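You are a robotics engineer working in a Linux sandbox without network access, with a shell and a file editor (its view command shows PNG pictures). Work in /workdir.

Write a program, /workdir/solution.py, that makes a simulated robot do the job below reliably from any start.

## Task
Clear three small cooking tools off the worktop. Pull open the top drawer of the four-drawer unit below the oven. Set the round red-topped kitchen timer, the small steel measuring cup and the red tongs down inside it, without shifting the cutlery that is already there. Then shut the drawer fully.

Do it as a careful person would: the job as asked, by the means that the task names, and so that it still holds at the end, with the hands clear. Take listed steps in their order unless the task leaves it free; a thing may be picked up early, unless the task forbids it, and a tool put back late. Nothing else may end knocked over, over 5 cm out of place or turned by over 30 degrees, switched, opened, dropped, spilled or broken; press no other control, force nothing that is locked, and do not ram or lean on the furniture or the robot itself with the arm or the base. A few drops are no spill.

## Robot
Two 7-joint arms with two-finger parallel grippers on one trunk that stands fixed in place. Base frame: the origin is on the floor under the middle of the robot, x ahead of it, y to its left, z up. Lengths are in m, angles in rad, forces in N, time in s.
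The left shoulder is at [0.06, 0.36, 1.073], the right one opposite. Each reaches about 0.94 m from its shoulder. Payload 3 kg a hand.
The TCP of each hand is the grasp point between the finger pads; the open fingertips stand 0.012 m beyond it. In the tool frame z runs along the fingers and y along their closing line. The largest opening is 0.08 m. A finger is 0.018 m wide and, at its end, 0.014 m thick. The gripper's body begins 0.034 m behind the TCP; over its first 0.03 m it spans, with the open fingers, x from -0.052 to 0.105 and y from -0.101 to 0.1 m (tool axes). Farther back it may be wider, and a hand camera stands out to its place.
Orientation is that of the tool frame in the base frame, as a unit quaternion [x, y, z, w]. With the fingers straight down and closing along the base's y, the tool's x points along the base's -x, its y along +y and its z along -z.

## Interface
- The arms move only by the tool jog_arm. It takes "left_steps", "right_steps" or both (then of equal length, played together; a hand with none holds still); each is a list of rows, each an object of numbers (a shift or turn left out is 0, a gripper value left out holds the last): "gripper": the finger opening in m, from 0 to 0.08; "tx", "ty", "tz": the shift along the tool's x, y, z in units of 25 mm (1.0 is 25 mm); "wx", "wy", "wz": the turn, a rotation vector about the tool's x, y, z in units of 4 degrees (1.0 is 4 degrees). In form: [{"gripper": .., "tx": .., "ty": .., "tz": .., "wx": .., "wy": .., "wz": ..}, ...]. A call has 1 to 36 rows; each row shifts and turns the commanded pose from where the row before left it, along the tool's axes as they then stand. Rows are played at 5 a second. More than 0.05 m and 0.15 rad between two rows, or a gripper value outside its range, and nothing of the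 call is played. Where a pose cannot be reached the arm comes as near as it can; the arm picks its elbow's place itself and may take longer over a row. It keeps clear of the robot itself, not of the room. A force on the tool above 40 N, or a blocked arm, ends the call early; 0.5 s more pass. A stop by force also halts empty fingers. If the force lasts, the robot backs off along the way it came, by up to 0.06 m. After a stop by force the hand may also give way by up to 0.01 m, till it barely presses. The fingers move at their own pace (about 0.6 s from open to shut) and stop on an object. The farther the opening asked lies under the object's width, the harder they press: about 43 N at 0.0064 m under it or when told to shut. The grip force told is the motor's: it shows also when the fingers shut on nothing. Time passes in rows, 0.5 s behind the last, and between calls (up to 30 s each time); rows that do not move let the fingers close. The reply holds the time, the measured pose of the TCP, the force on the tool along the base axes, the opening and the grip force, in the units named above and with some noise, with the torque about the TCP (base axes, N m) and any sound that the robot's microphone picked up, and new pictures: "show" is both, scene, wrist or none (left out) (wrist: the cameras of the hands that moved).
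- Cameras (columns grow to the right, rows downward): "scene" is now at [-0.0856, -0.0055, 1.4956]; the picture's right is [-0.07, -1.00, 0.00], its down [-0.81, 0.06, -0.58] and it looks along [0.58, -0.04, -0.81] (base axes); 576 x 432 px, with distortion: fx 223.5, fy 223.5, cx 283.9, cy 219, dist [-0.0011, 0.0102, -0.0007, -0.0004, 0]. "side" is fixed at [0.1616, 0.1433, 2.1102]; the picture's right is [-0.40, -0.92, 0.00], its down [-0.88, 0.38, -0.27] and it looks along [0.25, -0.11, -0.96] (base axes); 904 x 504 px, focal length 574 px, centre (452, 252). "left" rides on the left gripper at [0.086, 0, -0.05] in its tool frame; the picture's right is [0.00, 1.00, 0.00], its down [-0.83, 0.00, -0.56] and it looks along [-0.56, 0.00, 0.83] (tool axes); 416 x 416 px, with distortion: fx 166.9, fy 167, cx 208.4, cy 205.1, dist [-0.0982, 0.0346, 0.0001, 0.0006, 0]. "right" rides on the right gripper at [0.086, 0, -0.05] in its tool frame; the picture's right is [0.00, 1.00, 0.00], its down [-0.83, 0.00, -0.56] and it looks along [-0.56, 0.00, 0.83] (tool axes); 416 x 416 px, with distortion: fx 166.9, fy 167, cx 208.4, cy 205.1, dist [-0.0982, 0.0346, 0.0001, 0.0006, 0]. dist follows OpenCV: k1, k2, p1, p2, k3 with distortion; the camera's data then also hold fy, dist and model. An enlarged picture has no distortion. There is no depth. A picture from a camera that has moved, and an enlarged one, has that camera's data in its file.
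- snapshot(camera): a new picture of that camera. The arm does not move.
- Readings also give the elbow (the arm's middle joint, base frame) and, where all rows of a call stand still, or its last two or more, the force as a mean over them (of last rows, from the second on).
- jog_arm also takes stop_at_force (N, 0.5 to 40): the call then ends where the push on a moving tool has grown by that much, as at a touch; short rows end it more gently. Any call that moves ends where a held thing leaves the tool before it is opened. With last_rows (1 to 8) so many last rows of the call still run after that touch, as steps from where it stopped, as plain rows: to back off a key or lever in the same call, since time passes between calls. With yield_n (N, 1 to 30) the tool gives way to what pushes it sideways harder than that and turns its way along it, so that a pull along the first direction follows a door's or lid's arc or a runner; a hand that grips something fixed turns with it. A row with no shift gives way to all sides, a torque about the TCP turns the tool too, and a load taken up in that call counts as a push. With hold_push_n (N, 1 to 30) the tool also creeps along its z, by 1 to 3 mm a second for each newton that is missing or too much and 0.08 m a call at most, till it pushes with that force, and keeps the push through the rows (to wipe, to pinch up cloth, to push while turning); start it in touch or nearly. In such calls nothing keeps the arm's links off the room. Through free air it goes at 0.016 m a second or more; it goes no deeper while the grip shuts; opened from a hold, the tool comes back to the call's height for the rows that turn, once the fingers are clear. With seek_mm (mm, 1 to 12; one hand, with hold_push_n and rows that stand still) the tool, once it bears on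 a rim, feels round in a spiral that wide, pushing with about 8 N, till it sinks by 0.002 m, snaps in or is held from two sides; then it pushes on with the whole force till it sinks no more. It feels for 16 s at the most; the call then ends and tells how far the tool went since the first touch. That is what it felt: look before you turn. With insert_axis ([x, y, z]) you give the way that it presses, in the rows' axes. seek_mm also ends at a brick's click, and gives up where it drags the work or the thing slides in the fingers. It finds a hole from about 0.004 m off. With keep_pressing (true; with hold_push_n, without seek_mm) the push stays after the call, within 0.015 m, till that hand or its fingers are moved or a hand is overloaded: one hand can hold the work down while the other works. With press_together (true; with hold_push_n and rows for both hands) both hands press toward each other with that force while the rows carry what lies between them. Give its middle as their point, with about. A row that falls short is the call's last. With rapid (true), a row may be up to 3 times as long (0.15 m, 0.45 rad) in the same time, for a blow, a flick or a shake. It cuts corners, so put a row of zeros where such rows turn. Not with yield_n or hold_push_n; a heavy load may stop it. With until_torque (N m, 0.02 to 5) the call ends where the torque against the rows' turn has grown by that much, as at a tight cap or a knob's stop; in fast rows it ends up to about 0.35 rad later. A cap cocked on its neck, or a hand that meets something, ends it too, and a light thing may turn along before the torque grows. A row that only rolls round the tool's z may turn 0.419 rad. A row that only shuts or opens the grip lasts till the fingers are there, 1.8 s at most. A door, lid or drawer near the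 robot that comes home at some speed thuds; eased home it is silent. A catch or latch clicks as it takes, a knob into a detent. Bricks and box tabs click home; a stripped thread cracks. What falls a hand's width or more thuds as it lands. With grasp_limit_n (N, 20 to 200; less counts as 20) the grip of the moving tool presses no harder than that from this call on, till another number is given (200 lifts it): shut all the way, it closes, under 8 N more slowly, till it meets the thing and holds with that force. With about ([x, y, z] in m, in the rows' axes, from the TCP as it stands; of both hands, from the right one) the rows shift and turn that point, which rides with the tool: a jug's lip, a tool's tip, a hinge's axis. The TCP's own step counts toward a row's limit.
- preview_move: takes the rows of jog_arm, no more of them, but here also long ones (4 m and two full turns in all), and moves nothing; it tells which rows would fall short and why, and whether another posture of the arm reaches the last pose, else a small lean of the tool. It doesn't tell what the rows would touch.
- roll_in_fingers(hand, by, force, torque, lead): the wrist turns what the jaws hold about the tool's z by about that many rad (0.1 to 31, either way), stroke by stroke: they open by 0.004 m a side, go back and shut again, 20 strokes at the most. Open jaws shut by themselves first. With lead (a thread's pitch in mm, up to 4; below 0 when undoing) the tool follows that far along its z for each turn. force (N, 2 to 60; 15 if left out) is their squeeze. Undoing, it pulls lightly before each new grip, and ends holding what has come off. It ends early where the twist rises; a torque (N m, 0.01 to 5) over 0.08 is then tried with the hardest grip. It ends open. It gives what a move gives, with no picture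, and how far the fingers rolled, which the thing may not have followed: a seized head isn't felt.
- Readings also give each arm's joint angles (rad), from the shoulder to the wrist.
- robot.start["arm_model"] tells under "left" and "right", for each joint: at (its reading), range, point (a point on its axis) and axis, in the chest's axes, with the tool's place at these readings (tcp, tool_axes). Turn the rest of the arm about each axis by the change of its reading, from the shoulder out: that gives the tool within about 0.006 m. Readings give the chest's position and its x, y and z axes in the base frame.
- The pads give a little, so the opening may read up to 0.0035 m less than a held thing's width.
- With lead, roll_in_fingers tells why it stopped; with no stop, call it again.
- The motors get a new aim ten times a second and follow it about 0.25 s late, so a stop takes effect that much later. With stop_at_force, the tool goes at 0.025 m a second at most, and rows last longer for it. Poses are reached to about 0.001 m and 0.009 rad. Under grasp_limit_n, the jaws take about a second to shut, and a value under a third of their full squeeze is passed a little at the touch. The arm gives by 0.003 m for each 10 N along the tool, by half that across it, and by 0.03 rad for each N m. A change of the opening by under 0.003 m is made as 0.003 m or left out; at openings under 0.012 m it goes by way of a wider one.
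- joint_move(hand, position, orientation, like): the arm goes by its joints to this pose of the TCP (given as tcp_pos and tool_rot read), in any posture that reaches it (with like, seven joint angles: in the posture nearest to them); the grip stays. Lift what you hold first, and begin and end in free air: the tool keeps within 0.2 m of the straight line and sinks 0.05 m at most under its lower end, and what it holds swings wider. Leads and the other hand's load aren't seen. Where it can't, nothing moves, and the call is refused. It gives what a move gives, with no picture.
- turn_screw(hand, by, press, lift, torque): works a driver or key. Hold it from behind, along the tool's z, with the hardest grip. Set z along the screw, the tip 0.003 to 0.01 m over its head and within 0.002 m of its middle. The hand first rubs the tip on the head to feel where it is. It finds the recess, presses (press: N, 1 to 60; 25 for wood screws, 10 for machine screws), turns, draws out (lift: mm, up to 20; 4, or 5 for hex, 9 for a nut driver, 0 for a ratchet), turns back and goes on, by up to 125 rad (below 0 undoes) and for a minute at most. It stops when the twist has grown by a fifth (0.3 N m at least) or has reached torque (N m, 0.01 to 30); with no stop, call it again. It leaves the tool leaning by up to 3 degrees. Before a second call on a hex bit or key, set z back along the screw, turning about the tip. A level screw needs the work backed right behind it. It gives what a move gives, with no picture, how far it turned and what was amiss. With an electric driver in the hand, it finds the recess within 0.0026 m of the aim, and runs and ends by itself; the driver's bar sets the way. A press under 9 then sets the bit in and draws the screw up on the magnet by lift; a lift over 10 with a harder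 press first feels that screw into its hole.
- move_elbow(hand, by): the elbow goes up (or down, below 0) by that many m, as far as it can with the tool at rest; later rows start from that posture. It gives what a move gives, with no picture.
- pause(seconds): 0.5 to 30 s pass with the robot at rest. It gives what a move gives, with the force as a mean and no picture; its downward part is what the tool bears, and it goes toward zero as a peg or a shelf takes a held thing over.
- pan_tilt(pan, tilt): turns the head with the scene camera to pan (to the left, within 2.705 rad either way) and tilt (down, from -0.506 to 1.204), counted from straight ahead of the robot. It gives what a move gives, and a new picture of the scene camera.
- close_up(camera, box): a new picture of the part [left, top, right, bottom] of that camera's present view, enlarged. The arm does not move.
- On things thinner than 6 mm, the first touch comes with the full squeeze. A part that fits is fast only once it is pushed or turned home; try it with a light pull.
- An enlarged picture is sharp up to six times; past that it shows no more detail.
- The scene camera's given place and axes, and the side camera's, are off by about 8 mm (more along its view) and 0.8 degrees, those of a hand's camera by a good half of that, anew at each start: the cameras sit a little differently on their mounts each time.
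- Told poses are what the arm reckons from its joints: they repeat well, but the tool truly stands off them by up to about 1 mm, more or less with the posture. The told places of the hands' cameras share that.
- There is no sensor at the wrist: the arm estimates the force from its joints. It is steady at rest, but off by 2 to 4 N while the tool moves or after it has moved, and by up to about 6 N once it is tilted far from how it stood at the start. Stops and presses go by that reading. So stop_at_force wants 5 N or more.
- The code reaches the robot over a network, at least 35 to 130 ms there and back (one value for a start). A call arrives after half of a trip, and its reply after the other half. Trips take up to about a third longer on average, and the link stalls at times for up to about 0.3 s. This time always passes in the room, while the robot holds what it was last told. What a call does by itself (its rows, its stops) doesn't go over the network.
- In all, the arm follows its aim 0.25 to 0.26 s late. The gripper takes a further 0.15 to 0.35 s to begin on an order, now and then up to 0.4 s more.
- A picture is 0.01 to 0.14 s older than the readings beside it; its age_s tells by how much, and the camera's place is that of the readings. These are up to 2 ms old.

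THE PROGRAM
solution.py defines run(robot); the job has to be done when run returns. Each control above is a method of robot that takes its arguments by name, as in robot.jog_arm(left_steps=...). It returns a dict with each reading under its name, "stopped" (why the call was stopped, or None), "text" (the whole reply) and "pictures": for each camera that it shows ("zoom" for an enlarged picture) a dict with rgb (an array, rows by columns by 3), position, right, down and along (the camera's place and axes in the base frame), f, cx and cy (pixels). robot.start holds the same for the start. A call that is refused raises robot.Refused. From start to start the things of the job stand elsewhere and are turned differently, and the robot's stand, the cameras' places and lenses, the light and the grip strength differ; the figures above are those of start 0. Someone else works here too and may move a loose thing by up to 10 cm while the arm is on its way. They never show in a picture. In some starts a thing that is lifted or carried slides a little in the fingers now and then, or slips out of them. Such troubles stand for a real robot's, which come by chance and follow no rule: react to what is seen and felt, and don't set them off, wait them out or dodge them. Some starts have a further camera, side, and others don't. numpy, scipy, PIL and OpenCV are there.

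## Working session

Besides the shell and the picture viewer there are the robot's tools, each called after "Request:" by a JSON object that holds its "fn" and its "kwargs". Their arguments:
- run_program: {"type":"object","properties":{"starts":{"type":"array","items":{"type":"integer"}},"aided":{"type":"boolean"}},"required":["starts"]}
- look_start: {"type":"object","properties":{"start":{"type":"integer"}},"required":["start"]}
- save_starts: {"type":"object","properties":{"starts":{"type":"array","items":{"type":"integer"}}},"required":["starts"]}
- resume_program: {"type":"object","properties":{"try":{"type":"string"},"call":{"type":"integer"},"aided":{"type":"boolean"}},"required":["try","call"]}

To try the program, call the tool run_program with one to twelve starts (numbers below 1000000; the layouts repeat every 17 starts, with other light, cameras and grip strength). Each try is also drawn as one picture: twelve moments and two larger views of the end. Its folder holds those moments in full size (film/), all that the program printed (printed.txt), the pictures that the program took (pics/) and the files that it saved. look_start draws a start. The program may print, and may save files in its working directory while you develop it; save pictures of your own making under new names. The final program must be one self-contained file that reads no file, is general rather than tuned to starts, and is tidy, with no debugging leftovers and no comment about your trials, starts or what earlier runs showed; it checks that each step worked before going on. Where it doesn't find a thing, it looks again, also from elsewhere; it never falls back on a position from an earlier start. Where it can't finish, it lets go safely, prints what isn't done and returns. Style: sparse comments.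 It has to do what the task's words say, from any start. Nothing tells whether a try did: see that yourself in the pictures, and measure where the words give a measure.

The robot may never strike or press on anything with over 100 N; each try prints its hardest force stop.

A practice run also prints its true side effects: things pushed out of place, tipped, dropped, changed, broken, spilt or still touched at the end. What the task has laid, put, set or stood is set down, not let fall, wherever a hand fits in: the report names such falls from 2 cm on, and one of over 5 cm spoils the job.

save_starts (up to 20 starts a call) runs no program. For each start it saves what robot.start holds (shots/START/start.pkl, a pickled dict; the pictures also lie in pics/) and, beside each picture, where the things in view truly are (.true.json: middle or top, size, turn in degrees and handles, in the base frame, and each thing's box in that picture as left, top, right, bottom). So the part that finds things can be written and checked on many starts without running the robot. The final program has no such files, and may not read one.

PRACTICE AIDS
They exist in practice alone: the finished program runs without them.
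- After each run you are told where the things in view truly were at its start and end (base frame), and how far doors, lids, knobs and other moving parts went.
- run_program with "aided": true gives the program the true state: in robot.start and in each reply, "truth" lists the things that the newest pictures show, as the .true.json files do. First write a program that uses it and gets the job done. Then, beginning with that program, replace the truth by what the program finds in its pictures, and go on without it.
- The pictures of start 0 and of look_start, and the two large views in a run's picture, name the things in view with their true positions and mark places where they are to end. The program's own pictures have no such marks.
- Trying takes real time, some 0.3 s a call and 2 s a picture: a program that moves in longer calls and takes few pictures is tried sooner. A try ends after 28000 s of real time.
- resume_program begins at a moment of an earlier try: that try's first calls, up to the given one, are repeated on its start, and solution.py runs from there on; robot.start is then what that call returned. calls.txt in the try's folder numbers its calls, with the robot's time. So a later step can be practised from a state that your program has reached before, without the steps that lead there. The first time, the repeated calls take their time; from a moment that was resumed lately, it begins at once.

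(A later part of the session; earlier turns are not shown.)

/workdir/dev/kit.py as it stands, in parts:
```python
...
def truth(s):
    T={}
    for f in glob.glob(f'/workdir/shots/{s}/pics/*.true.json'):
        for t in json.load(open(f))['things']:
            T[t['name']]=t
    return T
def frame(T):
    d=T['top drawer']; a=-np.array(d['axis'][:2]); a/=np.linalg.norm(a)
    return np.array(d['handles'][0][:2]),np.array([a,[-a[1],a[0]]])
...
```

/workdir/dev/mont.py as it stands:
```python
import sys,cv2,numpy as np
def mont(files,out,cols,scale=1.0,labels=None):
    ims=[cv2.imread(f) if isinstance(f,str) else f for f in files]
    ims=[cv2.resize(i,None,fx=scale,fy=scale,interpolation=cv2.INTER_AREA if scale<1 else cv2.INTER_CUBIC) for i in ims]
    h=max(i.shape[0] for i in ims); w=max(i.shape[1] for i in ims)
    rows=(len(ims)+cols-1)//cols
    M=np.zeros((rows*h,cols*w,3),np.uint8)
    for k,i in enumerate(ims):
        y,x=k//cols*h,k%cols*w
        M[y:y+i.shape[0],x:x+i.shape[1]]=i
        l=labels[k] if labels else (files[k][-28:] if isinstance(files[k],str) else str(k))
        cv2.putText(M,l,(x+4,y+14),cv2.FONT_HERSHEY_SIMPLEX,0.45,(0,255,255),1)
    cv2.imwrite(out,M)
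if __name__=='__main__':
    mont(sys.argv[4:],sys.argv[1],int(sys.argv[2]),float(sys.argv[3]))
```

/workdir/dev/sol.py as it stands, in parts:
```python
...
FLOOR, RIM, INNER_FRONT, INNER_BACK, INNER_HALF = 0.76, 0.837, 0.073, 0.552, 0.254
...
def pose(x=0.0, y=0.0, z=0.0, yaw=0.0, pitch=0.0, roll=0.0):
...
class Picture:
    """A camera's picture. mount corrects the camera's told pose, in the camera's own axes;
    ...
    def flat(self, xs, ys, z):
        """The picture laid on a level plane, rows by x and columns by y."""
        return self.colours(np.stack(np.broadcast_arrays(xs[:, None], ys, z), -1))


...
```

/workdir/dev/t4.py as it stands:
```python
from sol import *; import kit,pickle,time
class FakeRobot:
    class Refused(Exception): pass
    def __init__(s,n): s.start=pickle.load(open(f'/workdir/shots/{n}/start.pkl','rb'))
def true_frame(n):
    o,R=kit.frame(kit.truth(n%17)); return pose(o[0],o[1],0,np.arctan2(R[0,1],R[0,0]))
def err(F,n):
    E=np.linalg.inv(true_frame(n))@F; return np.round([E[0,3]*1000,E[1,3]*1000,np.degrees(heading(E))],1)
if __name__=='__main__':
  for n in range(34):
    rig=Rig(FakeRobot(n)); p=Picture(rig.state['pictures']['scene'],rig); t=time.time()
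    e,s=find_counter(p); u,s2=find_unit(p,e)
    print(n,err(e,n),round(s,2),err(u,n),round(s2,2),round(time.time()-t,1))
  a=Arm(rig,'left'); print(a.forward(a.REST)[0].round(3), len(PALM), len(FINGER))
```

Request:
{"fn": "run_program", "kwargs": {"starts": [8,9,10,11,12,13,14,15,16], "aided": true}}

```text
start 8: the program ran to its end; ended at 270 s after 144 calls; force stops 0; side effects: none; picture: runs/015_start8/film.png
truly, at the start (base frame, m): top drawer middle [0.903, 0.316, 0.779], slid to 0.0 (shut 0.0, open 0.475); kitchen timer middle [0.742, 0.49, 0.927], turned -38.0 degrees; measuring cup middle [0.372, 0.761, 0.936], turned -146.0 degrees; tongs middle [0.533, 0.6, 0.925], turned 51.0 degrees; pot holder middle [0.898, 0.141, 0.916]; dial middle [0.742, 0.49, 0.958], turned to 0.0 degrees (shut 0.0, open 355.0)
truly, at the end (base frame, m): top drawer middle [0.903, 0.316, 0.779], slid to -0.0 (shut 0.0, open 0.475); kitchen timer middle [0.866, 0.531, 0.778], turned 5.0 degrees; measuring cup middle [0.935, 0.463, 0.786], turned -143.0 degrees; tongs middle [1.062, 0.358, 0.775], turned -20.0 degrees
truly, parts that move: top drawer slides from 0 (shut) to 475 (open) mm: 0 at the start, 0 to 468.4 on the way, -0 at the end; dial turns from 0 (shut) to 355 (open) degrees: 0 at the start, 0 to 0.1 on the way, 0.1 at the end; oven door turns from 0 (shut) to 88 (open) degrees: 0 at the start, 0 to 0 on the way, 0 at the end; second drawer slides from 0 (shut) to 475 (open) mm: 0 at the start, 0 to 0 on the way, 0 at the end; third drawer slides from 0 (shut) to 475 (open) mm: 0 at the start, 0 to 0 on the way, 0 at the end; oven rack slides from 0 (shut) to 160 (open) mm: 0 at the start, 0 to 0 on the way, 0 at the end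; right base cupboard door turns from 0 (shut) to 108 (open) degrees: 0 at the start, 0 to 0 on the way, 0 at the end

start 9: the program ran to its end; ended at 402 s after 207 calls; force stops 0; side effects: none; picture: runs/015_start9/film.png
truly, at the start (base frame, m): top drawer middle [1.044, 0.104, 0.779], slid to 0.0 (shut 0.0, open 0.475); kitchen timer middle [0.725, 0.187, 0.927], turned 82.0 degrees; measuring cup middle [0.564, 0.332, 0.936], turned -70.0 degrees; tongs middle [0.826, 0.275, 0.925], turned -39.0 degrees; dial middle [0.725, 0.187, 0.958], turned to 0.0 degrees (shut 0.0, open 355.0)
truly, at the end (base frame, m): top drawer middle [1.044, 0.104, 0.779], slid to -0.0 (shut 0.0, open 0.475); kitchen timer middle [1.162, 0.25, 0.778], turned 94.0 degrees; measuring cup middle [1.198, 0.072, 0.786], turned -150.0 degrees; tongs middle [1.101, 0.22, 0.775], turned -46.0 degrees
truly, parts that move: top drawer slides from 0 (shut) to 475 (open) mm: 0 at the start, 0 to 464.1 on the way, -0 at the end; dial turns from 0 (shut) to 355 (open) degrees: 0 at the start, 0 to 0 on the way, 0 at the end; oven door turns from 0 (shut) to 88 (open) degrees: 0 at the start, 0 to 0 on the way, 0 at the end; second drawer slides from 0 (shut) to 475 (open) mm: 0 at the start, 0 to 0 on the way, 0 at the end; third drawer slides from 0 (shut) to 475 (open) mm: 0 at the start, 0 to 0 on the way, 0 at the end
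Trying again: the timer has been moved.
Trying again: the timer has been moved.
Trying again: the timer has been moved.

start 10: the program ran to its end; ended at 397 s after 210 calls; force stops 0; side effects: none; picture: runs/015_start10/film.png
truly, at the start (base frame, m): top drawer middle [0.832, 0.175, 0.779], slid to 0.0 (shut 0.0, open 0.475); kitchen timer middle [0.558, 0.39, 0.927], turned 143.0 degrees; measuring cup middle [0.459, 0.514, 0.936], turned 123.0 degrees; tongs middle [0.639, 0.313, 0.925], turned 53.0 degrees; dial middle [0.558, 0.39, 0.958], turned to 0.0 degrees (shut 0.0, open 355.0); pot holder middle [0.827, 0.0, 0.916]; wooden spatula middle [0.707, 0.552, 0.916], turned 39.0 degrees; oven door middle [0.941, 0.415, 1.099], turned to 0.0 degrees (shut 0.0, open 88.0)
truly, at the end (base frame, m): top drawer middle [0.832, 0.175, 0.779], slid to 0.0 (shut 0.0, open 0.475); measuring cup middle [0.802, 0.356, 0.786], turned -89.0 degrees; tongs middle [0.976, 0.224, 0.775], turned -21.0 degrees
truly, parts that move: top drawer slides from 0 (shut) to 475 (open) mm: 0 at the start, 0 to 430.5 on the way, 0 at the end; dial turns from 0 (shut) to 355 (open) degrees: 0 at the start, 0 to 0 on the way, 0 at the end; oven door turns from 0 (shut) to 88 (open) degrees: 0 at the start, 0 to 0 on the way, 0 at the end; second drawer slides from 0 (shut) to 475 (open) mm: 0 at the start, 0 to 0 on the way, 0 at the end; third drawer slides from 0 (shut) to 475 (open) mm: 0 at the start, 0 to 0 on the way, 0 at the end; oven mode dial turns from 0 (shut) to 120 (open) degrees: 0 at the start, 0 to 0 on the way, 0 at the end; oven temperature dial turns from 0 (shut) to 250 (open) degrees: 0 at the start, 0 to 0 on the way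, 0 at the end; oven timer dial turns from 0 (shut) to 270 (open) degrees: 0 at the start, 0 to 0 on the way, 0 at the end
Trying again: the left hand was stopped: stopped in row 11 (left hand): the held thing left the tool; the commanded pose is now the measured one.
Trying again: the hand met something on its way to the measuring cup.
Trying again: the left hand was stopped: stopped in row 7 (left hand): the held thing left the tool; the commanded pose is now the measured one.

start 11: the program ran to its end; ended at 314 s after 171 calls; force stops 0; side effects: none; picture: runs/015_start11/film.png
truly, at the start (base frame, m): top drawer middle [0.938, 0.21, 0.779], slid to 0.0 (shut 0.0, open 0.475); kitchen timer middle [0.66, 0.295, 0.927], turned -97.0 degrees; measuring cup middle [0.542, 0.421, 0.936], turned 140.0 degrees; tongs middle [0.7, 0.41, 0.925], turned 133.0 degrees; dial middle [0.66, 0.295, 0.958], turned to 0.0 degrees (shut 0.0, open 355.0)
truly, at the end (base frame, m): top drawer middle [0.938, 0.21, 0.779], slid to 0.0006 (shut 0.0, open 0.475); kitchen timer middle [1.063, 0.337, 0.778], turned -105.0 degrees; measuring cup middle [0.96, 0.432, 0.786], turned -130.0 degrees; tongs middle [1.064, 0.253, 0.775], turned -24.0 degrees
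truly, parts that move: top drawer slides from 0 (shut) to 475 (open) mm: 0 at the start, 0 to 467.2 on the way, 0.6 at the end; dial turns from 0 (shut) to 355 (open) degrees: 0 at the start, 0 to 0 on the way, 0 at the end; oven door turns from 0 (shut) to 88 (open) degrees: 0 at the start, 0 to 0 on the way, 0 at the end; second drawer slides from 0 (shut) to 475 (open) mm: 0 at the start, 0 to 0 on the way, 0 at the end; third drawer slides from 0 (shut) to 475 (open) mm: 0 at the start, 0 to 0 on the way, 0 at the end; oven timer dial turns from 0 (shut) to 270 (open) degrees: 0 at the start, 0 to 0 on the way, 0 at the end; oven mode dial turns from 0 (shut) to 120 (open) degrees: 0 at the start, 0 to 0 on the way, 0 at the end

start 12: the program ran to its end; ended at 343 s after 185 calls; force stops 0; side effects: none; picture: runs/015_start12/film.png
truly, at the start (base frame, m): top drawer middle [0.938, 0.281, 0.779], slid to 0.0 (shut 0.0, open 0.475); kitchen timer middle [0.536, 0.409, 0.927], turned 6.0 degrees; measuring cup middle [0.406, 0.689, 0.936], turned -155.0 degrees; tongs middle [0.745, 0.453, 0.925], turned 45.0 degrees; dial middle [0.536, 0.409, 0.958], turned to 0.0 degrees (shut 0.0, open 355.0)
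truly, at the end (base frame, m): top drawer middle [0.938, 0.281, 0.779], slid to -0.0 (shut 0.0, open 0.475); kitchen timer middle [1.029, 0.46, 0.778], turned 53.0 degrees; measuring cup middle [0.922, 0.465, 0.786], turned -102.0 degrees; tongs middle [1.08, 0.315, 0.775], turned -26.0 degrees
truly, parts that move: top drawer slides from 0 (shut) to 475 (open) mm: 0 at the start, 0 to 471.8 on the way, -0 at the end; dial turns from 0 (shut) to 355 (open) degrees: 0 at the start, 0 to 3.6 on the way, 1 at the end; oven door turns from 0 (shut) to 88 (open) degrees: 0 at the start, 0 to 0 on the way, 0 at the end; second drawer slides from 0 (shut) to 475 (open) mm: 0 at the start, 0 to 0 on the way, 0 at the end; third drawer slides from 0 (shut) to 475 (open) mm: 0 at the start, 0 to 0 on the way, 0 at the end
Trying again: the left hand was stopped: stopped in row 5 (left hand): the held thing left the tool; the commanded pose is now the measured one.

start 13: the program ran to its end; ended at 326 s after 177 calls; force stops 0; side effects: none; picture: runs/015_start13/film.png
truly, at the start (base frame, m): top drawer middle [1.012, -0.265, 0.779], slid to 0.0 (shut 0.0, open 0.475); kitchen timer middle [0.96, 0.156, 0.927], turned -165.0 degrees; measuring cup middle [0.935, 0.431, 0.936], turned -82.0 degrees; tongs middle [0.887, -0.049, 0.925], turned 10.0 degrees; dial middle [0.96, 0.156, 0.958], turned to 0.0 degrees (shut 0.0, open 355.0)
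truly, at the end (base frame, m): top drawer middle [1.012, -0.265, 0.779], slid to 0.0 (shut 0.0, open 0.475); kitchen timer middle [1.166, -0.208, 0.778], turned -166.0 degrees; measuring cup middle [1.186, -0.122, 0.786], turned -45.0 degrees; tongs middle [1.148, -0.355, 0.775], turned -69.0 degrees
truly, parts that move: top drawer slides from 0 (shut) to 475 (open) mm: 0 at the start, 0 to 469.8 on the way, 0 at the end; dial turns from 0 (shut) to 355 (open) degrees: 0 at the start, 0 to 0 on the way, 0 at the end; second drawer slides from 0 (shut) to 475 (open) mm: 0 at the start, 0 to 0 on the way, 0 at the end; third drawer slides from 0 (shut) to 475 (open) mm: 0 at the start, 0 to 0 on the way, 0 at the end; oven door turns from 0 (shut) to 88 (open) degrees: 0 at the start, 0 to 0 on the way, 0 at the end

start 14: the program ran to its end; ended at 287 s after 157 calls; force stops 0; side effects: none; picture: runs/015_start14/film.png
truly, at the start (base frame, m): top drawer middle [0.862, -0.215, 0.779], slid to 0.0 (shut 0.0, open 0.475); kitchen timer middle [0.814, 0.214, 0.927], turned -74.0 degrees; measuring cup middle [0.774, 0.365, 0.936], turned 19.0 degrees; tongs middle [0.82, 0.003, 0.925], turned 171.0 degrees; dial middle [0.814, 0.214, 0.958], turned to 0.0 degrees (shut 0.0, open 355.0); pot holder middle [0.735, -0.335, 0.916]
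truly, at the end (base frame, m): top drawer middle [0.861, -0.215, 0.779], slid to 0.0005 (shut 0.0, open 0.475); kitchen timer middle [1.019, -0.122, 0.778], turned -99.0 degrees; measuring cup middle [0.954, -0.053, 0.786], turned -152.0 degrees; tongs middle [0.98, -0.314, 0.775], turned 106.0 degrees
truly, parts that move: top drawer slides from 0 (shut) to 475 (open) mm: 0 at the start, 0 to 462.6 on the way, 0.5 at the end; dial turns from 0 (shut) to 355 (open) degrees: 0 at the start, 0 to 0 on the way, 0 at the end; second drawer slides from 0 (shut) to 475 (open) mm: 0 at the start, 0 to 0 on the way, 0 at the end; third drawer slides from 0 (shut) to 475 (open) mm: 0 at the start, 0 to 0 on the way, 0 at the end; oven door turns from 0 (shut) to 88 (open) degrees: 0 at the start, 0 to 0 on the way, 0 at the end; oven temperature dial turns from 0 (shut) to 250 (open) degrees: 0 at the start, 0 to 0 on the way, 0 at the end

start 15: the program ran to its end; ended at 321 s after 182 calls; force stops 0; side effects: none; picture: runs/015_start15/film.png
truly, at the start (base frame, m): top drawer middle [1.044, 0.104, 0.779], slid to 0.0 (shut 0.0, open 0.475); kitchen timer middle [0.612, 0.291, 0.927], turned 93.0 degrees; measuring cup middle [0.454, 0.537, 0.936], turned 118.0 degrees; tongs middle [0.736, 0.365, 0.925], turned -53.0 degrees; dial middle [0.612, 0.291, 0.958], turned to 0.0 degrees (shut 0.0, open 355.0)
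truly, at the end (base frame, m): top drawer middle [1.044, 0.104, 0.779], slid to -0.0 (shut 0.0, open 0.475); kitchen timer middle [1.264, 0.057, 0.778], turned 45.0 degrees; measuring cup middle [1.0, 0.322, 0.786], turned -134.0 degrees; tongs middle [1.161, 0.23, 0.775], turned -14.0 degrees
truly, parts that move: top drawer slides from 0 (shut) to 475 (open) mm: 0 at the start, 0 to 467 on the way, -0 at the end; dial turns from 0 (shut) to 355 (open) degrees: 0 at the start, 0 to 0 on the way, 0 at the end; oven door turns from 0 (shut) to 88 (open) degrees: 0 at the start, 0 to 0 on the way, 0 at the end; second drawer slides from 0 (shut) to 475 (open) mm: 0 at the start, 0 to 0 on the way, 0 at the end; third drawer slides from 0 (shut) to 475 (open) mm: 0 at the start, 0 to 0 on the way, 0 at the end
Trying again: the tongs has been moved.

start 16: the program ran to its end; ended at 302 s after 166 calls; force stops 0; side effects: none; picture: runs/015_start16/film.png
truly, at the start (base frame, m): top drawer middle [0.973, 0.246, 0.779], slid to 0.0 (shut 0.0, open 0.475); kitchen timer middle [0.514, 0.537, 0.927], turned -50.0 degrees; measuring cup middle [0.5, 0.684, 0.936], turned -41.0 degrees; tongs middle [0.732, 0.317, 0.925], turned 137.0 degrees; dial middle [0.514, 0.537, 0.958], turned to 0.0 degrees (shut 0.0, open 355.0)
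truly, at the end (base frame, m): top drawer middle [0.973, 0.246, 0.779], slid to -0.0 (shut 0.0, open 0.475); kitchen timer middle [0.947, 0.468, 0.778], turned -20.0 degrees; measuring cup middle [0.998, 0.396, 0.786], turned -145.0 degrees; tongs middle [1.121, 0.285, 0.775], turned -25.0 degrees
truly, parts that move: top drawer slides from 0 (shut) to 475 (open) mm: 0 at the start, 0 to 470.1 on the way, -0 at the end; dial turns from 0 (shut) to 355 (open) degrees: 0 at the start, 0 to 0.1 on the way, 0.1 at the end; oven door turns from 0 (shut) to 88 (open) degrees: 0 at the start, 0 to 0 on the way, 0 at the end; second drawer slides from 0 (shut) to 475 (open) mm: 0 at the start, 0 to 0 on the way, 0 at the end; third drawer slides from 0 (shut) to 475 (open) mm: 0 at the start, 0 to 0 on the way, 0 at the end; right base cupboard door turns from 0 (shut) to 108 (open) degrees: 0 at the start, 0 to 0 on the way, 0 at the end
```

```bash
cd /workdir/runs; for s in 10 12 9; do echo == $s; cat 015_start$s/log.txt | sed 's/np.float64//g' | cut -c1-150 | grep -v unseen; done; grep -H "CUTLERY\|CRASH\|SOUND" 014*/log.txt 015*/log.txt | cut -c1-200; grep -h "frame error" 014*/log.txt 015*/log.txt | cut -c12-
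```

```text
== 10
  0.0 #0   TRUE kitchen timer [0.203 0.346 0.927] yaw 98 tilt 0
  0.0 #0   TRUE measuring cup [0.221 0.503 0.936] yaw 78 tilt 0
  0.0 #0   TRUE tongs [0.206 0.234 0.925] yaw 8 tilt 0
 27.1 #22   find the timer [0.202 0.346 0.91 ] 0.98 1.0
 27.1 #22   find the measuring cup [0.211 0.466 0.91 ] 0.62 0.99
 27.1 #22   find the tongs [0.072 0.204 0.91 ] 0.89 1.0
 88.3 #64   find the timer [0.202 0.348 0.91 ] 0.92 1.0
 88.3 #64   plan [64, 60, 120] [('left', (1.48)), ('left', (1.9)), ('right', (1.7))] 4.8
 88.3 #64   grip the timer left [0.   0.   0.04] lean 42.0 to [-0.317 -0.037  0.76 ] lift 0.085
110.0 #70   shows the timer 0.92 1.0
132.4 #79   down [-0.    -0.    -0.001] 0.0611
139.0 #83   TRUE kitchen timer [ 0.112 -0.041  0.778] yaw -171 tilt 0
139.0 #84   shows the timer 0.96 1.0
144.2 #88   find the measuring cup [0.209 0.467 0.91 ] 0.67 1.0
144.2 #88   plan [60, 120] [('left', (1.9)), ('right', (1.7))] 3.6
144.2 #88   grip the measuring cup left [0.092 0.    0.05 ] lean 0.0 to [-0.055  0.194  0.76 ] lift 0.035
159.1 #92   shows the measuring cup 0.69 1.0
167.8 #97   STOP stopped in row 11 (left hand): the held thing left the tool; the commanded pose is now the measured one
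171.6 #99 Trying again: the left hand was stopped: stopped in row 11 (left hand): the held thing left the tool; the commanded pose is now the measured
175.7 #102   TRUE measuring cup [0.138 0.373 0.936] yaw 26 tilt 0
175.7 #103   find the measuring cup [0.353 0.725 0.91 ] 0.31 1.0
179.1 #106   find the measuring cup [0.1   0.356 0.91 ] 0.65 1.0
182.7 #109   find the measuring cup [0.1   0.356 0.91 ] 0.64 1.0
182.7 #109   plan [66, 120] [('left', (1.82)), ('right', (1.7))] 3.52
182.7 #109   grip the measuring cup left [0.092 0.    0.05 ] lean -15.0 to [-0.004  0.179  0.76 ] lift 0.085
205.7 #115   shows the measuring cup 0.3 0.88
212.5 #119 Trying again: the hand met something on its way to the measuring cup.
215.7 #122   TRUE measuring cup [0.175 0.425 0.936] yaw 30 tilt 0
215.7 #123   find the measuring cup [0.137 0.409 0.91 ] 0.68 0.97
215.7 #123   plan [67, 120] [('left', (1.91)), ('right', (1.7))] 3.61
215.7 #123   grip the measuring cup left [0.072 0.    0.05 ] lean 15.0 to [-0.043  0.154  0.76 ] lift 0.035
236.8 #128   shows the measuring cup 0.74 1.0
245.0 #133   STOP stopped in row 7 (left hand): the held thing left the tool; the commanded pose is now the measured one
248.7 #135 Trying again: the left hand was stopped: stopped in row 7 (left hand): the held thing left the tool; the commanded pose is now the measured
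252.5 #138   TRUE measuring cup [0.13  0.341 0.936] yaw -8 tilt 0
252.5 #139   find the measuring cup [0.085 0.351 0.91 ] 0.49 1.0
252.5 #139   plan [98, 120] [('left', (1.86)), ('right', (1.7))] 3.56
252.5 #139   grip the measuring cup left [0.11 0.   0.05] lean 0.0 to [-0.05   0.183  0.76 ] lift 0.085
268.1 #142   shows the measuring cup 0.45 0.78
289.4 #151   down [-0.     0.    -0.003] 0.0195
298.6 #157   TRUE measuring cup [0.351 0.148 0.786] yaw -134 tilt 0
298.6 #158   shows the measuring cup 0.44 1.0
301.0 #161   find the tongs [0.07  0.205 0.91 ] 0.89 1.0
301.0 #161   plan [99] [('right', (1.69))] 1.69
301.0 #161   grip the tongs right [0.04  0.    0.018] lean 15.0 to [-0.119  0.057  0.76 ] lift 0.035
319.6 #169   shows the tongs 0.76 0.78
339.1 #177   down [ 0.001 -0.001  0.   ] 0.0149
353.4 #185   TRUE tongs [ 0.382 -0.067  0.775] yaw -66 tilt 0
353.4 #186   shows the tongs 0.96 1.0
397.2 #210   frame error [-0.022 -4.307] -0.17
397.2 #210   cpu 104
== 12
  0.0 #0   TRUE kitchen timer [0.052 0.375 0.927] yaw -39 tilt 0
  0.0 #0   TRUE measuring cup [0.158 0.665 0.936] yaw -200 tilt 0
  0.0 #0   TRUE tongs [0.231 0.259 0.925] yaw -0 tilt 0
 26.4 #22   find the timer [0.052 0.374 0.91 ] 0.92 1.0
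 26.4 #22   find the measuring cup [0.048 0.365 0.91 ] 0.26 1.0
 26.4 #22   find the tongs [0.101 0.34  0.91 ] 0.21 0.63
 32.6 #25   find the measuring cup [0.197 0.652 0.91 ] 0.73 1.0
 32.6 #25   find the tongs [-0.029  0.334  0.91 ] 0.21 0.82
 38.4 #28   find the tongs [0.095 0.25  0.91 ] 0.88 0.98
107.2 #68   find the timer [0.052 0.376 0.91 ] 0.92 1.0
107.2 #68   plan [105, 60, 60] [('left', (1.92)), ('left', (1.96)), ('left', (1.97))] 5.67
107.2 #68   grip the timer left [0.    0.    0.035] lean -15.0 to [-0.063  0.057  0.76 ] lift 0.085
121.6 #72   shows the timer 0.86 1.0
139.2 #79   STOP stopped in row 5 (left hand): the held thing left the tool; the commanded pose is now the measured one
149.3 #81 Trying again: the left hand was stopped: stopped in row 5 (left hand): the held thing left the tool; the commanded pose is now the measured 
151.5 #83   TRUE kitchen timer [0.403 0.045 0.778] yaw -6 tilt 0
151.5 #84   find the timer [0.142 0.267 0.91 ] 0.31 1.0
153.6 #87   find the timer [0.154 0.248 0.91 ] 0.17 1.0
156.0 #90   find the timer [0.424 0.624 0.91 ] 0.08 1.0
160.9 #94   find the timer [-0.071  0.046  0.76 ] 1.0 1.0
163.0 #97   find the timer [-0.07   0.046  0.76 ] 0.97 1.0
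163.0 #97   plan [119, 60, 60] [('left', (1.9)), ('left', (1.96)), ('left', (1.97))] 5.83
163.0 #97   grip the timer left [0.    0.    0.038] lean -30.0 to [-0.036  0.063  0.76 ] lift 0.035
180.1 #103   shows the timer 0.7 1.0
200.0 #111   down [0.    0.001 0.   ] 0.0611
206.8 #115   TRUE kitchen timer [0.436 0.064 0.778] yaw 8 tilt 0
206.8 #116   shows the timer 0.97 1.0
212.7 #120   find the measuring cup [0.203 0.65  0.91 ] 0.76 1.0
212.7 #120   plan [60, 60] [('left', (1.92)), ('left', (1.97))] 3.89
212.7 #120   grip the measuring cup left [0.072 0.    0.05 ] lean 15.0 to [-0.066  0.168  0.76 ] lift 0.085
225.3 #125   shows the measuring cup 0.44 0.65
248.0 #133   down [-0.    -0.001  0.   ] 0.0174
257.0 #139   TRUE measuring cup [0.365 0.142 0.786] yaw -147 tilt 0
257.0 #140   shows the measuring cup 0.4 1.0
259.5 #143   find the tongs [0.103 0.241 0.91 ] 0.76 1.0
259.5 #143   plan [60] [('left', (1.97))] 1.97
259.5 #143   grip the tongs left [0.12  0.    0.018] lean 0.0 to [-0.153  0.046  0.76 ] lift 0.035
268.0 #147   shows the tongs 0.76 0.96
288.7 #155   down [ 0.001 -0.     0.001] 0.0118
298.6 #161   TRUE tongs [ 0.369 -0.076  0.775] yaw -71 tilt 0
298.6 #162   shows the tongs 0.9 1.0
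342.7 #185   frame error [-3.888 -0.581] -0.03
342.7 #185   cpu 65
== 9
  0.0 #0   TRUE kitchen timer [0.078 0.284 0.927] yaw 37 tilt 0
  0.0 #0   TRUE measuring cup [0.066 0.501 0.936] yaw -115 tilt 0
  0.0 #0   TRUE tongs [0.211 0.275 0.925] yaw -84 tilt 0
 27.7 #22   find the timer [0.078 0.284 0.91 ] 0.94 1.0
 27.7 #22   find the measuring cup [0.085 0.537 0.91 ] 0.47 0.87
 27.7 #22   find the tongs [0.183 0.406 0.91 ] 0.92 1.0
109.3 #67   find the timer [0.078 0.285 0.91 ] 0.95 1.0
109.3 #67   plan [120, 120, 47] [('right', (1.93)), ('right', (1.89)), ('left', (1.4))] 5.21
109.3 #67   grip the timer right [0.    0.    0.038] lean -30.0 to [-0.05   0.009  0.76 ] lift 0.035
128.3 #73   shows the timer 0.27 1.0
128.3 #73 Trying again: the timer has been moved.
136.8 #79   find the timer [0.078 0.285 0.91 ] 0.95 1.0
136.8 #79   plan [120, 120, 47] [('right', (1.93)), ('right', (1.89)), ('left', (1.4))] 5.21
136.8 #79   grip the timer right [0.    0.    0.038] lean -30.0 to [-0.05   0.009  0.76 ] lift 0.035
155.1 #85   shows the timer 0.26 1.0
155.1 #85 Trying again: the timer has been moved.
165.2 #91   find the timer [0.078 0.285 0.91 ] 0.94 1.0
165.2 #91   plan [120, 120, 47] [('right', (1.93)), ('right', (1.89)), ('left', (1.4))] 5.21
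165.2 #91   grip the timer right [0.    0.    0.038] lean -30.0 to [-0.05   0.009  0.76 ] lift 0.035
185.6 #97   shows the timer 0.28 1.0
185.6 #97 Trying again: the timer has been moved.
194.2 #103   find the timer [0.076 0.285 0.91 ] 0.94 1.0
194.2 #103   plan [120, 120, 47] [('right', (1.86)), ('right', (1.81)), ('left', (1.77))] 5.25
194.2 #103   grip the timer right [0.   0.   0.04] lean -42.0 to [-0.036  0.02   0.76 ] lift 0.035
211.7 #109   shows the timer 0.45 1.0
230.4 #117   down [ 0.    -0.001  0.   ] 0.0616
247.4 #126   TRUE kitchen timer [0.431 0.019 0.778] yaw 49 tilt 0
247.4 #127   shows the timer 0.98 1.0
252.4 #131   find the measuring cup [0.085 0.54  0.91 ] 0.65 1.0
252.4 #131   plan [120, 60] [('right', (1.83)), ('left', (1.67))] 3.46
252.4 #131   grip the measuring cup right [0.092 0.    0.05 ] lean 45.0 to [-0.096 -0.143  0.76 ] lift 0.035
271.5 #137   shows the measuring cup 0.58 1.0
291.7 #145   down [-0.001 -0.001 -0.001] 0.0188
301.4 #151   TRUE measuring cup [ 0.331 -0.132  0.786] yaw -195 tilt 0
301.4 #152   shows the measuring cup 0.42 1.0
310.1 #158   find the tongs [0.183 0.41  0.91 ] 0.91 1.0
310.1 #158   plan [60] [('left', (1.72))] 1.72
310.1 #158   grip the tongs left [0.065 0.    0.018] lean 0.0 to [-0.11   0.182  0.76 ] lift 0.035
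318.6 #162   shows the tongs 0.8 1.0
338.1 #170   down [-0.    -0.001  0.001] 0.014
349.6 #177   TRUE tongs [0.367 0.042 0.775] yaw -91 tilt 0
349.6 #178   shows the tongs 0.96 1.0
402.3 #207   frame error [1.078 0.051] 0.18
402.3 #207   cpu 77
014_start6/log.txt:300.7 #163   CUTLERY MOVED ('teaspoon', -4) [0.029 0.001 0.   ]
  frame error [-1.668 -1.392] -0.04
  frame error [ 3.973 -0.113] 0.27
  frame error [ 0.539 -1.115] 0.08
  frame error [-2.761 -0.35 ] -0.04
  frame error [-1.15   1.678] -0.02
  frame error [-1.98  -2.721] 0.01
  frame error [-0.022 -4.307] -0.17
  frame error [-1.159  0.201] 0.11
  frame error [-3.888 -0.581] -0.03
  frame error [-2.461 -0.941] 0.04
  frame error [-1.659  0.849] -0.11
  frame error [-1.272 -0.845] 0.06
  frame error [-1.732  2.73 ] 0.05
  frame error [-1.676  1.651] 0.05
  frame error [1.078 0.051] 0.18
```

```bash
cd /workdir/runs; ls 014_start6/pics | tr '\n' ' '; echo; cat 014_start6/calls.txt | sed -n '50,66p;150,165p' | cut -c1-150
```

```text
000_left.json 000_left.png 000_right.json 000_right.png 000_scene.json 000_scene.png 000_side.json 000_side.png 008_scene.json 008_scene.png 009_zoom.json 009_zoom.png 010_left.json 010_left.png 011_right.json 011_right.png 017_left.json 017_left.png 018_zoom.json 018_zoom.png 023_left.json 023_left.png 024_zoom.json 024_zoom.png 025_left.json 025_left.png 026_zoom.json 026_zoom.png 029_left.json 029_left.png 030_zoom.json 030_zoom.png 033_left.json 033_left.png 034_zoom.json 034_zoom.png 067_left.json 067_left.png 068_zoom.json 068_zoom.png 071_left.json 071_left.png 072_zoom.json 072_zoom.png 074_left.json 074_left.png 075_zoom.json 075_zoom.png 076_left.json 076_left.png 077_zoom.json 077_zoom.png 078_left.json 078_left.png 079_zoom.json 079_zoom.png 083_left.json 083_left.png 084_zoom.json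 084_zoom.png 089_left.json 089_left.png 105_left.json 105_left.png 106_zoom.json 106_zoom.png 110_left.json 110_left.png 111_zoom.json 111_zoom.png 115_left.json 115_left.png 126_left.json 126_left.png 127_zoom.json 127_zoom.png 130_left.json 130_left.png 131_zoom.json 131_zoom.png 133_left.json 133_left.png 134_zoom.json 134_zoom.png 138_left.json 138_left.png 154_left.json 154_left.png 155_zoom.json 155_zoom.png 158_left.json 158_left.png 159_zoom.json 159_zoom.png 163_left.json 163_left.png 174_left.json 174_left.png 175_zoom.json 175_zoom.png 178_left.json 178_left.png 193_left.json 193_left.png 194_zoom.json 194_zoom.png 
50 86.2 s jog_arm
51 87.4 s jog_arm
52 89.6 s joint_move
53 90.8 s jog_arm
54 91.0 s snapshot
55 91.2 s close_up
56 93.9 s joint_move
57 94.0 s snapshot
58 94.1 s close_up
59 96.2 s joint_move
60 96.3 s snapshot
61 96.4 s close_up
62 96.9 s snapshot
63 97.0 s close_up
64 97.5 s snapshot
65 97.5 s close_up
66 100.2 s joint_move
150 273.7 s snapshot
151 273.9 s preview_move
152 277.5 s jog_arm
153 280.4 s jog_arm
154 281.6 s jog_arm
155 285.2 s jog_arm
156 287.6 s jog_arm
157 289.4 s jog_arm
158 292.1 s jog_arm
159 294.1 s jog_arm
160 297.5 s jog_arm
161 299.5 s joint_move
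162 300.7 s jog_arm
163 300.8 s snapshot
164 300.9 s close_up
165 302.8 s joint_move
```

View /workdir/runs/014_start6/film.png

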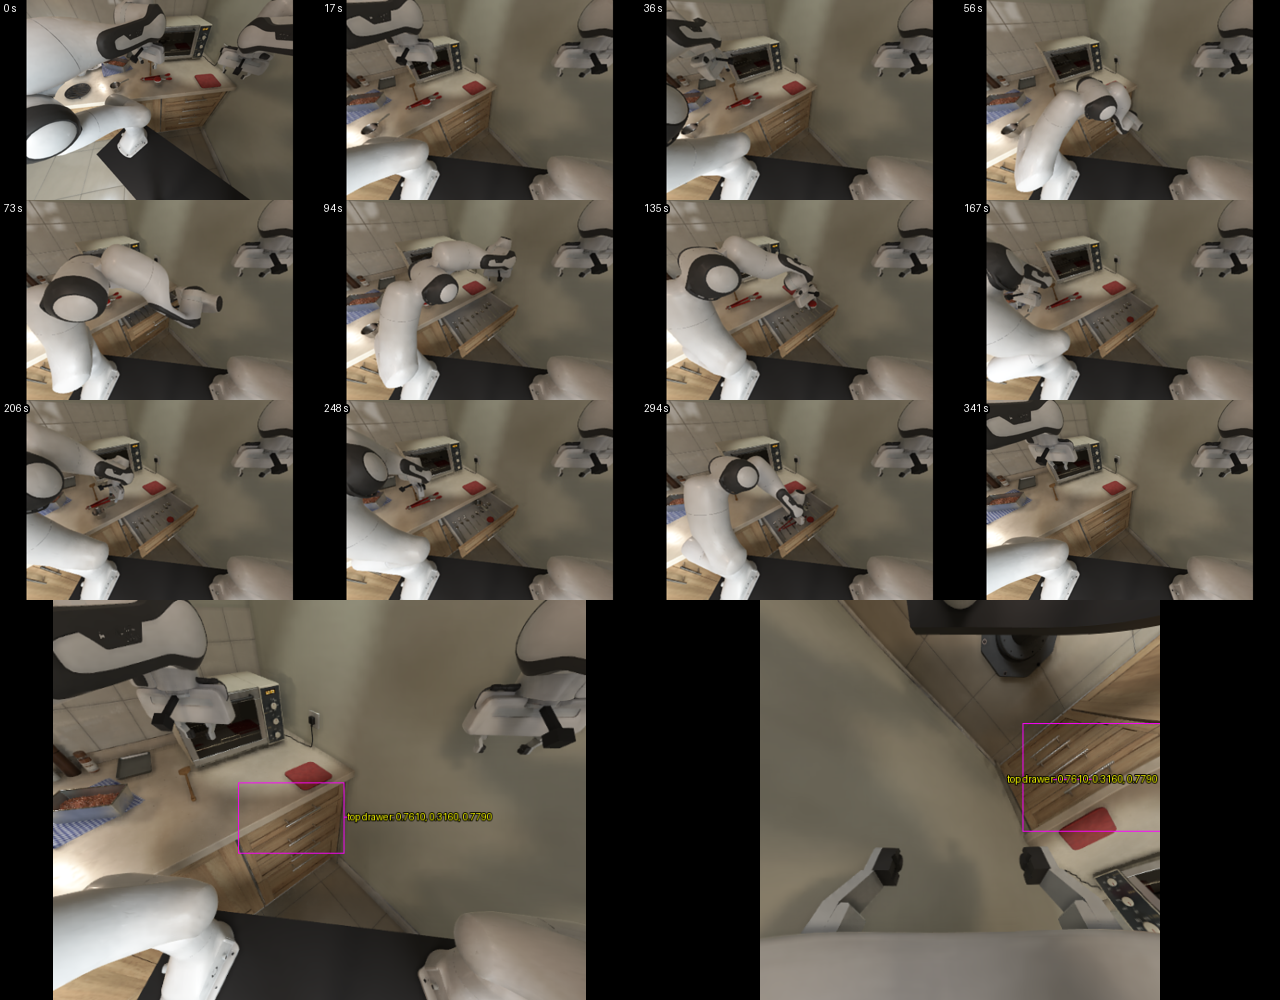

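```bash
cd /workdir/runs/014_start6/pics; python3 /workdir/dev/mont.py /workdir/dev/m1.png 2 0.7 068_zoom.png 072_zoom.png 193_left.png 194_zoom.png; python3 -c "
from PIL import Image
for f in ['068_zoom.png','194_zoom.png']: print(Image.open(f).size)"
```

```text
(416, 416)
(416, 416)
```

View /workdir/dev/m1.png

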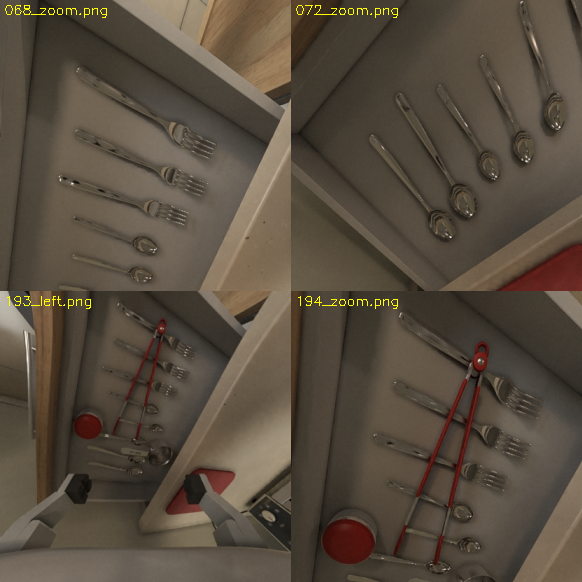

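```bash
cd /workdir/dev; cat t15.py; cat kit.py | head -60; cat data.py
```

```text
from t4 import *
from mont import mont
import sys
np.set_printoptions(precision=2,suppress=True,linewidth=200)
OFF={'kitchen timer':pose(),'measuring cup':pose(-0.0435),'tongs':pose(-0.136,-0.015)}
def contents(d):
    C=Contents(d); X=C.xs[:,None]+d; Y=C.ys[None]; C.covered[:]=False
    for y,x0,x1,w in [(0.21,.111,.312,.014),(.154,.12,.322,.014),(.098,.111,.312,.014),(.042,.138,.284,.016),(-.014,.148,.294,.016),(-.07,.138,.284,.016),(-.126,.114,.31,.022),(-.182,.124,.32,.022)]:
        C.covered|=(X>x0)&(X<x1)&(abs(Y-y)<np.where(X>x1-0.06,w,0.008))
    C.outline(); return C
def setup(n):
    j=Job(FakeRobot(n)); j.rig.frame=true_frame(n); j.opened=j.widest(); T=kit.truth(n%17); j.things=[timer(),cup(),tongs()]
    for th,k in zip(j.things,OFF):
        c=apply(j.rig.base,np.array([T[k]['centre']]))[0]; th.place=pose(c[0],c[1],TOP,np.radians(T[k]['yaw'])-heading(j.rig.frame))@OFF[k]
    j.contents=contents(j.opened); return j
def draw(j,cs):
    im=np.full((420,420,3),255,np.uint8); px=lambda p:(int(330-p[1]*400),int(180-p[0]*400))
    px=lambda p:(int(210-p[1]*700),int(90-p[0]*700))
    C=j.contents; 
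    for r,c in zip(*np.nonzero(C.covered)): cv2.circle(im,px((C.xs[r],C.ys[c])),1,(150,150,150),-1)
    cv2.rectangle(im,px((INNER_FRONT-j.opened,-INNER_HALF)),px((INNER_BACK-j.opened,INNER_HALF)),(0,0,0),1); cv2.line(im,px((EDGE,-1)),px((EDGE,1)),(255,0,0),1)
    for c,col in zip(cs,[(0,0,255),(0,160,0),(200,0,200)]):
        for s in c.thing.solids(c.path[-1]): cv2.circle(im,px((s[0],s[2])),int(s[6]*700),col,1)
        for p in hand_points(c.path[-1]@c.grip,c.opening):
            if p[2]<0.87: cv2.circle(im,px(p),1,col,-1)
    return im
if __name__=='__main__':
  ims=[];L=[]
  for n in map(int,sys.argv[1:]):
    j=setup(n); t=time.time(); pools=[]
    for i,th in enumerate(j.things):
        others=np.vstack([NOTHING]+[o.solids(o.place) for o in j.things[i+1:]])
        pool=[c for a in j.arms for c in Planner(a,th,j.solids(),others,j.contents).carries((INNER_FRONT-j.opened,INNER_BACK-j.opened),(-INNER_HALF,INNER_HALF),FLOOR)]
        pools.append(pool)
    print(n,'d %.3f'%j.opened,[(len(p),round(max([c.merit for c in p]+[-9]),2).item() if p else 0) for p in pools],end=' ')
    cs,m=best_together([p for p in pools if p]) if any(pools) else ([],0)
    print('%.2f'%m,['%s %.2f'%(c.arm.side[0],c.merit) for c in cs],'%.1fs'%(time.time()-t),flush=True)
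    ims.append(draw(j,cs)); L.append(str(n))
  mont(ims,'m%d.png'%(1+(sys.argv[1]!='0')),5,0.8,L)
import json,glob,pickle,sys,numpy as np
def truth(s):
    T={}
    for f in glob.glob(f'/workdir/shots/{s}/pics/*.true.json'):
        for t in json.load(open(f))['things']:
            T[t['name']]=t
    return T
def frame(T):
    d=T['top drawer']; a=-np.array(d['axis'][:2]); a/=np.linalg.norm(a)
    return np.array(d['handles'][0][:2]),np.array([a,[-a[1],a[0]]])
if __name__=='__main__':
  for s in range(34):
    T=truth(s); o,R=frame(T); ya=np.degrees(np.arctan2(R[0,1],R[0,0]))
    st=pickle.load(open(f'shots/{s}/start.pkl','rb'))
    out=f'{s:2d} yaw {ya:3.0f} base {np.round(R@-o,2)} '
    for n in ['kitchen timer','measuring cup','tongs']:
        t=T[n]; out+=f" {n[-5:]} {np.round(R@(t['centre'][:2]-o),2)} {(t['yaw']-ya+180)%360-180:4.0f}"
    print(out, 'side' in st['pictures'], st['pictures']['scene']['f'], st['pictures']['left']['f'],st['pictures']['scene']['rgb'].shape,st['pictures']['left']['rgb'].shape)
    for n in T:
        if n not in ['kitchen timer','measuring cup','tongs','dial','top drawer'] and s<17: print('         ',n,np.round(R@(T[n]['centre'][:2]-o),3))
from sol import *
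import pickle,glob,time
np.set_printoptions(precision=3,suppress=True,linewidth=200)
class FR:
    def __init__(s,f): s.frame=f; s.base=np.linalg.inv(f)
def load(path,true=True):
    S=pickle.load(open(path+'/saved.pkl','rb')); out={}
    for k,v in S.items():
        p=Picture(v['data'],FR(v['true'] if true else v['frame']),v['mount'],v['opening']); p.v=v; out[k]=p
    return out
def tru(p,name):
    t=p.v['truth'][name]; c=apply(p.rig.base,np.array([t['centre']]))[0]
    return c,np.radians(t['yaw'])-heading(p.rig.frame)
RUNS=sorted(r[:-10] for r in glob.glob('/workdir/runs/*/saved.pkl'))
```

```bash
cd /workdir/dev; cat > pic.py <<'EOF'
from sol import *
import json, data
from PIL import Image
np.set_printoptions(precision=3,suppress=True,linewidth=200)
class FR:
    def __init__(s,f): s.frame=f; s.base=np.linalg.inv(f)
def tframe(n):
    o,R=data.frame(data.truth(n%17)); return pose(o[0],o[1],0,np.arctan2(R[0,1],R[0,0]))
def load(run,name,opening=None,mount=np.eye(4)):
    n=int(run.split('start')[1]); d=json.load(open(f'/workdir/runs/{run}/pics/{name}.json')); d['rgb']=np.array(Image.open(f'/workdir/runs/{run}/pics/{name}.png').convert('RGB'))
    return Picture(d,FR(tframe(n)),mount,opening)
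EOF
cat ../runs/014_start6/pics/068_zoom.json; ls ../runs/015_start8/pics | grep zoom | tr '\n' ' '; cat > t16.py <<'EOF'
from pic import *
xs=np.arange(0.05,0.56,0.0008); ys=np.arange(-0.28,0.28,0.0008)
ims=[]
for run,names,d in [('014_start6',['068_zoom','072_zoom'],0.3253)]:
    for n in names:
        p=load(run,n); f=np.nan_to_num(p.flat(xs-d,ys,FLOOR+0.008)); ims.append(f)
im=np.where(((ys>0.0)[None,:,None]&(ims[0]>0))|(ims[1]==0),ims[0],ims[1])
im=np.clip(im*1.6,0,255).astype(np.uint8)[::-1,::-1].copy()
for X in np.arange(0.1,0.56,0.05):
    r=int((xs[-1]-X)/0.0008); cv2.line(im,(0,r),(15,r),(255,255,0)); cv2.putText(im,'%.2f'%X,(16,r+4),0,0.4,(255,255,0))
for Y in np.arange(-0.25,0.26,0.05):
    c=int((ys[-1]-Y)/0.0008); cv2.line(im,(c,0),(c,15),(255,255,0)); cv2.putText(im,'%.2f'%Y,(c-15,28),0,0.4,(255,255,0))
Image.fromarray(im).save('m1.png')
EOF
python3 t16.py
```

```text
{"position": [0.3805, 0.1072, 1.1302], "right": [0.3862, 0.8862, 0.2558], "down": [0.7573, -0.4629, 0.4606], "along": [0.5266, 0.0158, -0.8499], "f": 313.3, "cx": 236.3, "cy": 412.1, "age_s": 0.024}010_zoom.json 010_zoom.png 017_zoom.json 017_zoom.png 021_zoom.json 021_zoom.png 023_zoom.json 023_zoom.png 027_zoom.json 027_zoom.png 031_zoom.json 031_zoom.png 064_zoom.json 064_zoom.png 068_zoom.json 068_zoom.png 072_zoom.json 072_zoom.png 096_zoom.json 096_zoom.png 101_zoom.json 101_zoom.png 123_zoom.json 123_zoom.png 126_zoom.json 126_zoom.png 148_zoom.json 148_zoom.png Traceback (most recent call last):
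  File "/workdir/dev/t16.py", line 6, in <module>
    p=load(run,n); f=np.nan_to_num(p.flat(xs-d,ys,FLOOR+0.008)); ims.append(f)
  File "/workdir/dev/pic.py", line 11, in load
    return Picture(d,FR(tframe(n)),mount,opening)
                        ~~~~~~^^^
  File "/workdir/dev/pic.py", line 8, in tframe
    o,R=data.frame(data.truth(n%17)); return pose(o[0],o[1],0,np.arctan2(R[0,1],R[0,0]))
        ^^^^^^^^^^
AttributeError: module 'data' has no attribute 'frame'
```

View /workdir/dev/m1.png

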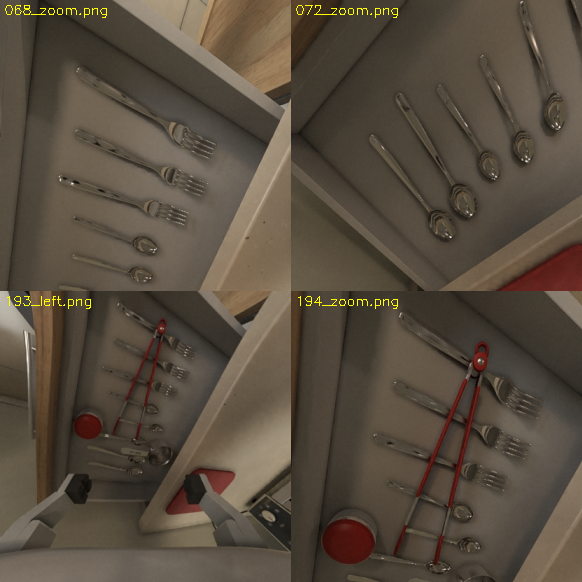

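```bash
cd /workdir/dev; sed -i 's/import json, data/import json, kit as data/' pic.py; python3 t16.py
```

```text
(no output)
```

View /workdir/dev/m1.png

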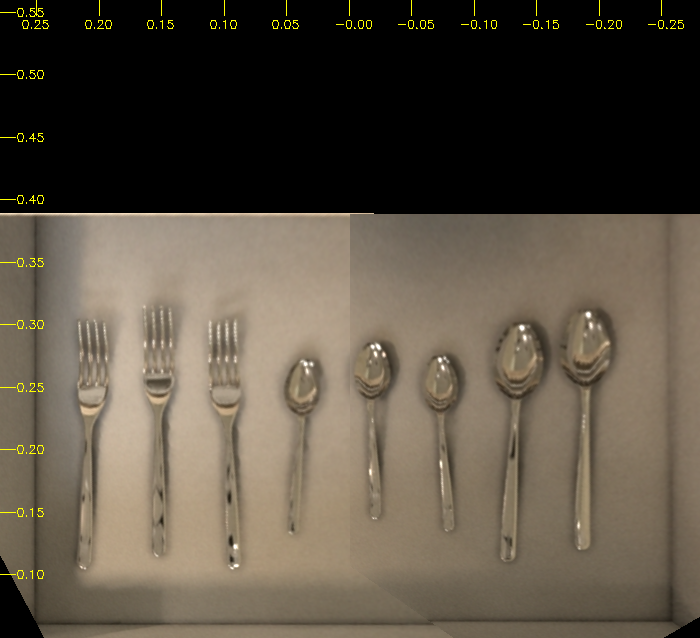

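```bash
cd /workdir; sed -n '72,82p' runs/015_start12/calls.txt; cp solution.py dev/wrapper.py; cat > solution.py <<'EOF'
def run(robot):
    print(robot.start['text'][:900])
    robot.pause(seconds=2)
EOF
cd runs; ls 015_start9/pics | sed -n '/^08[0-9]/p;/^09[0-9]/p' | grep png | tr '\n' ' '; echo; ls 014_start1/pics | sed -n '/^1[012][0-9]/p' | grep png | tr '\n' ' '
```

```text
72 121.7 s snapshot
73 121.9 s preview_move
74 125.5 s jog_arm
75 127.2 s jog_arm
76 129.4 s jog_arm
77 134.0 s jog_arm
78 137.2 s jog_arm
79 139.2 s jog_arm
80 141.2 s jog_arm
81 149.3 s jog_arm
82 151.5 s joint_move
082_left.png 083_zoom.png 091_right.png 097_left.png 098_zoom.png 
103_left.png 104_zoom.png 108_left.png 109_zoom.png 119_left.png 122_left.png 123_zoom.png 127_left.png 
```

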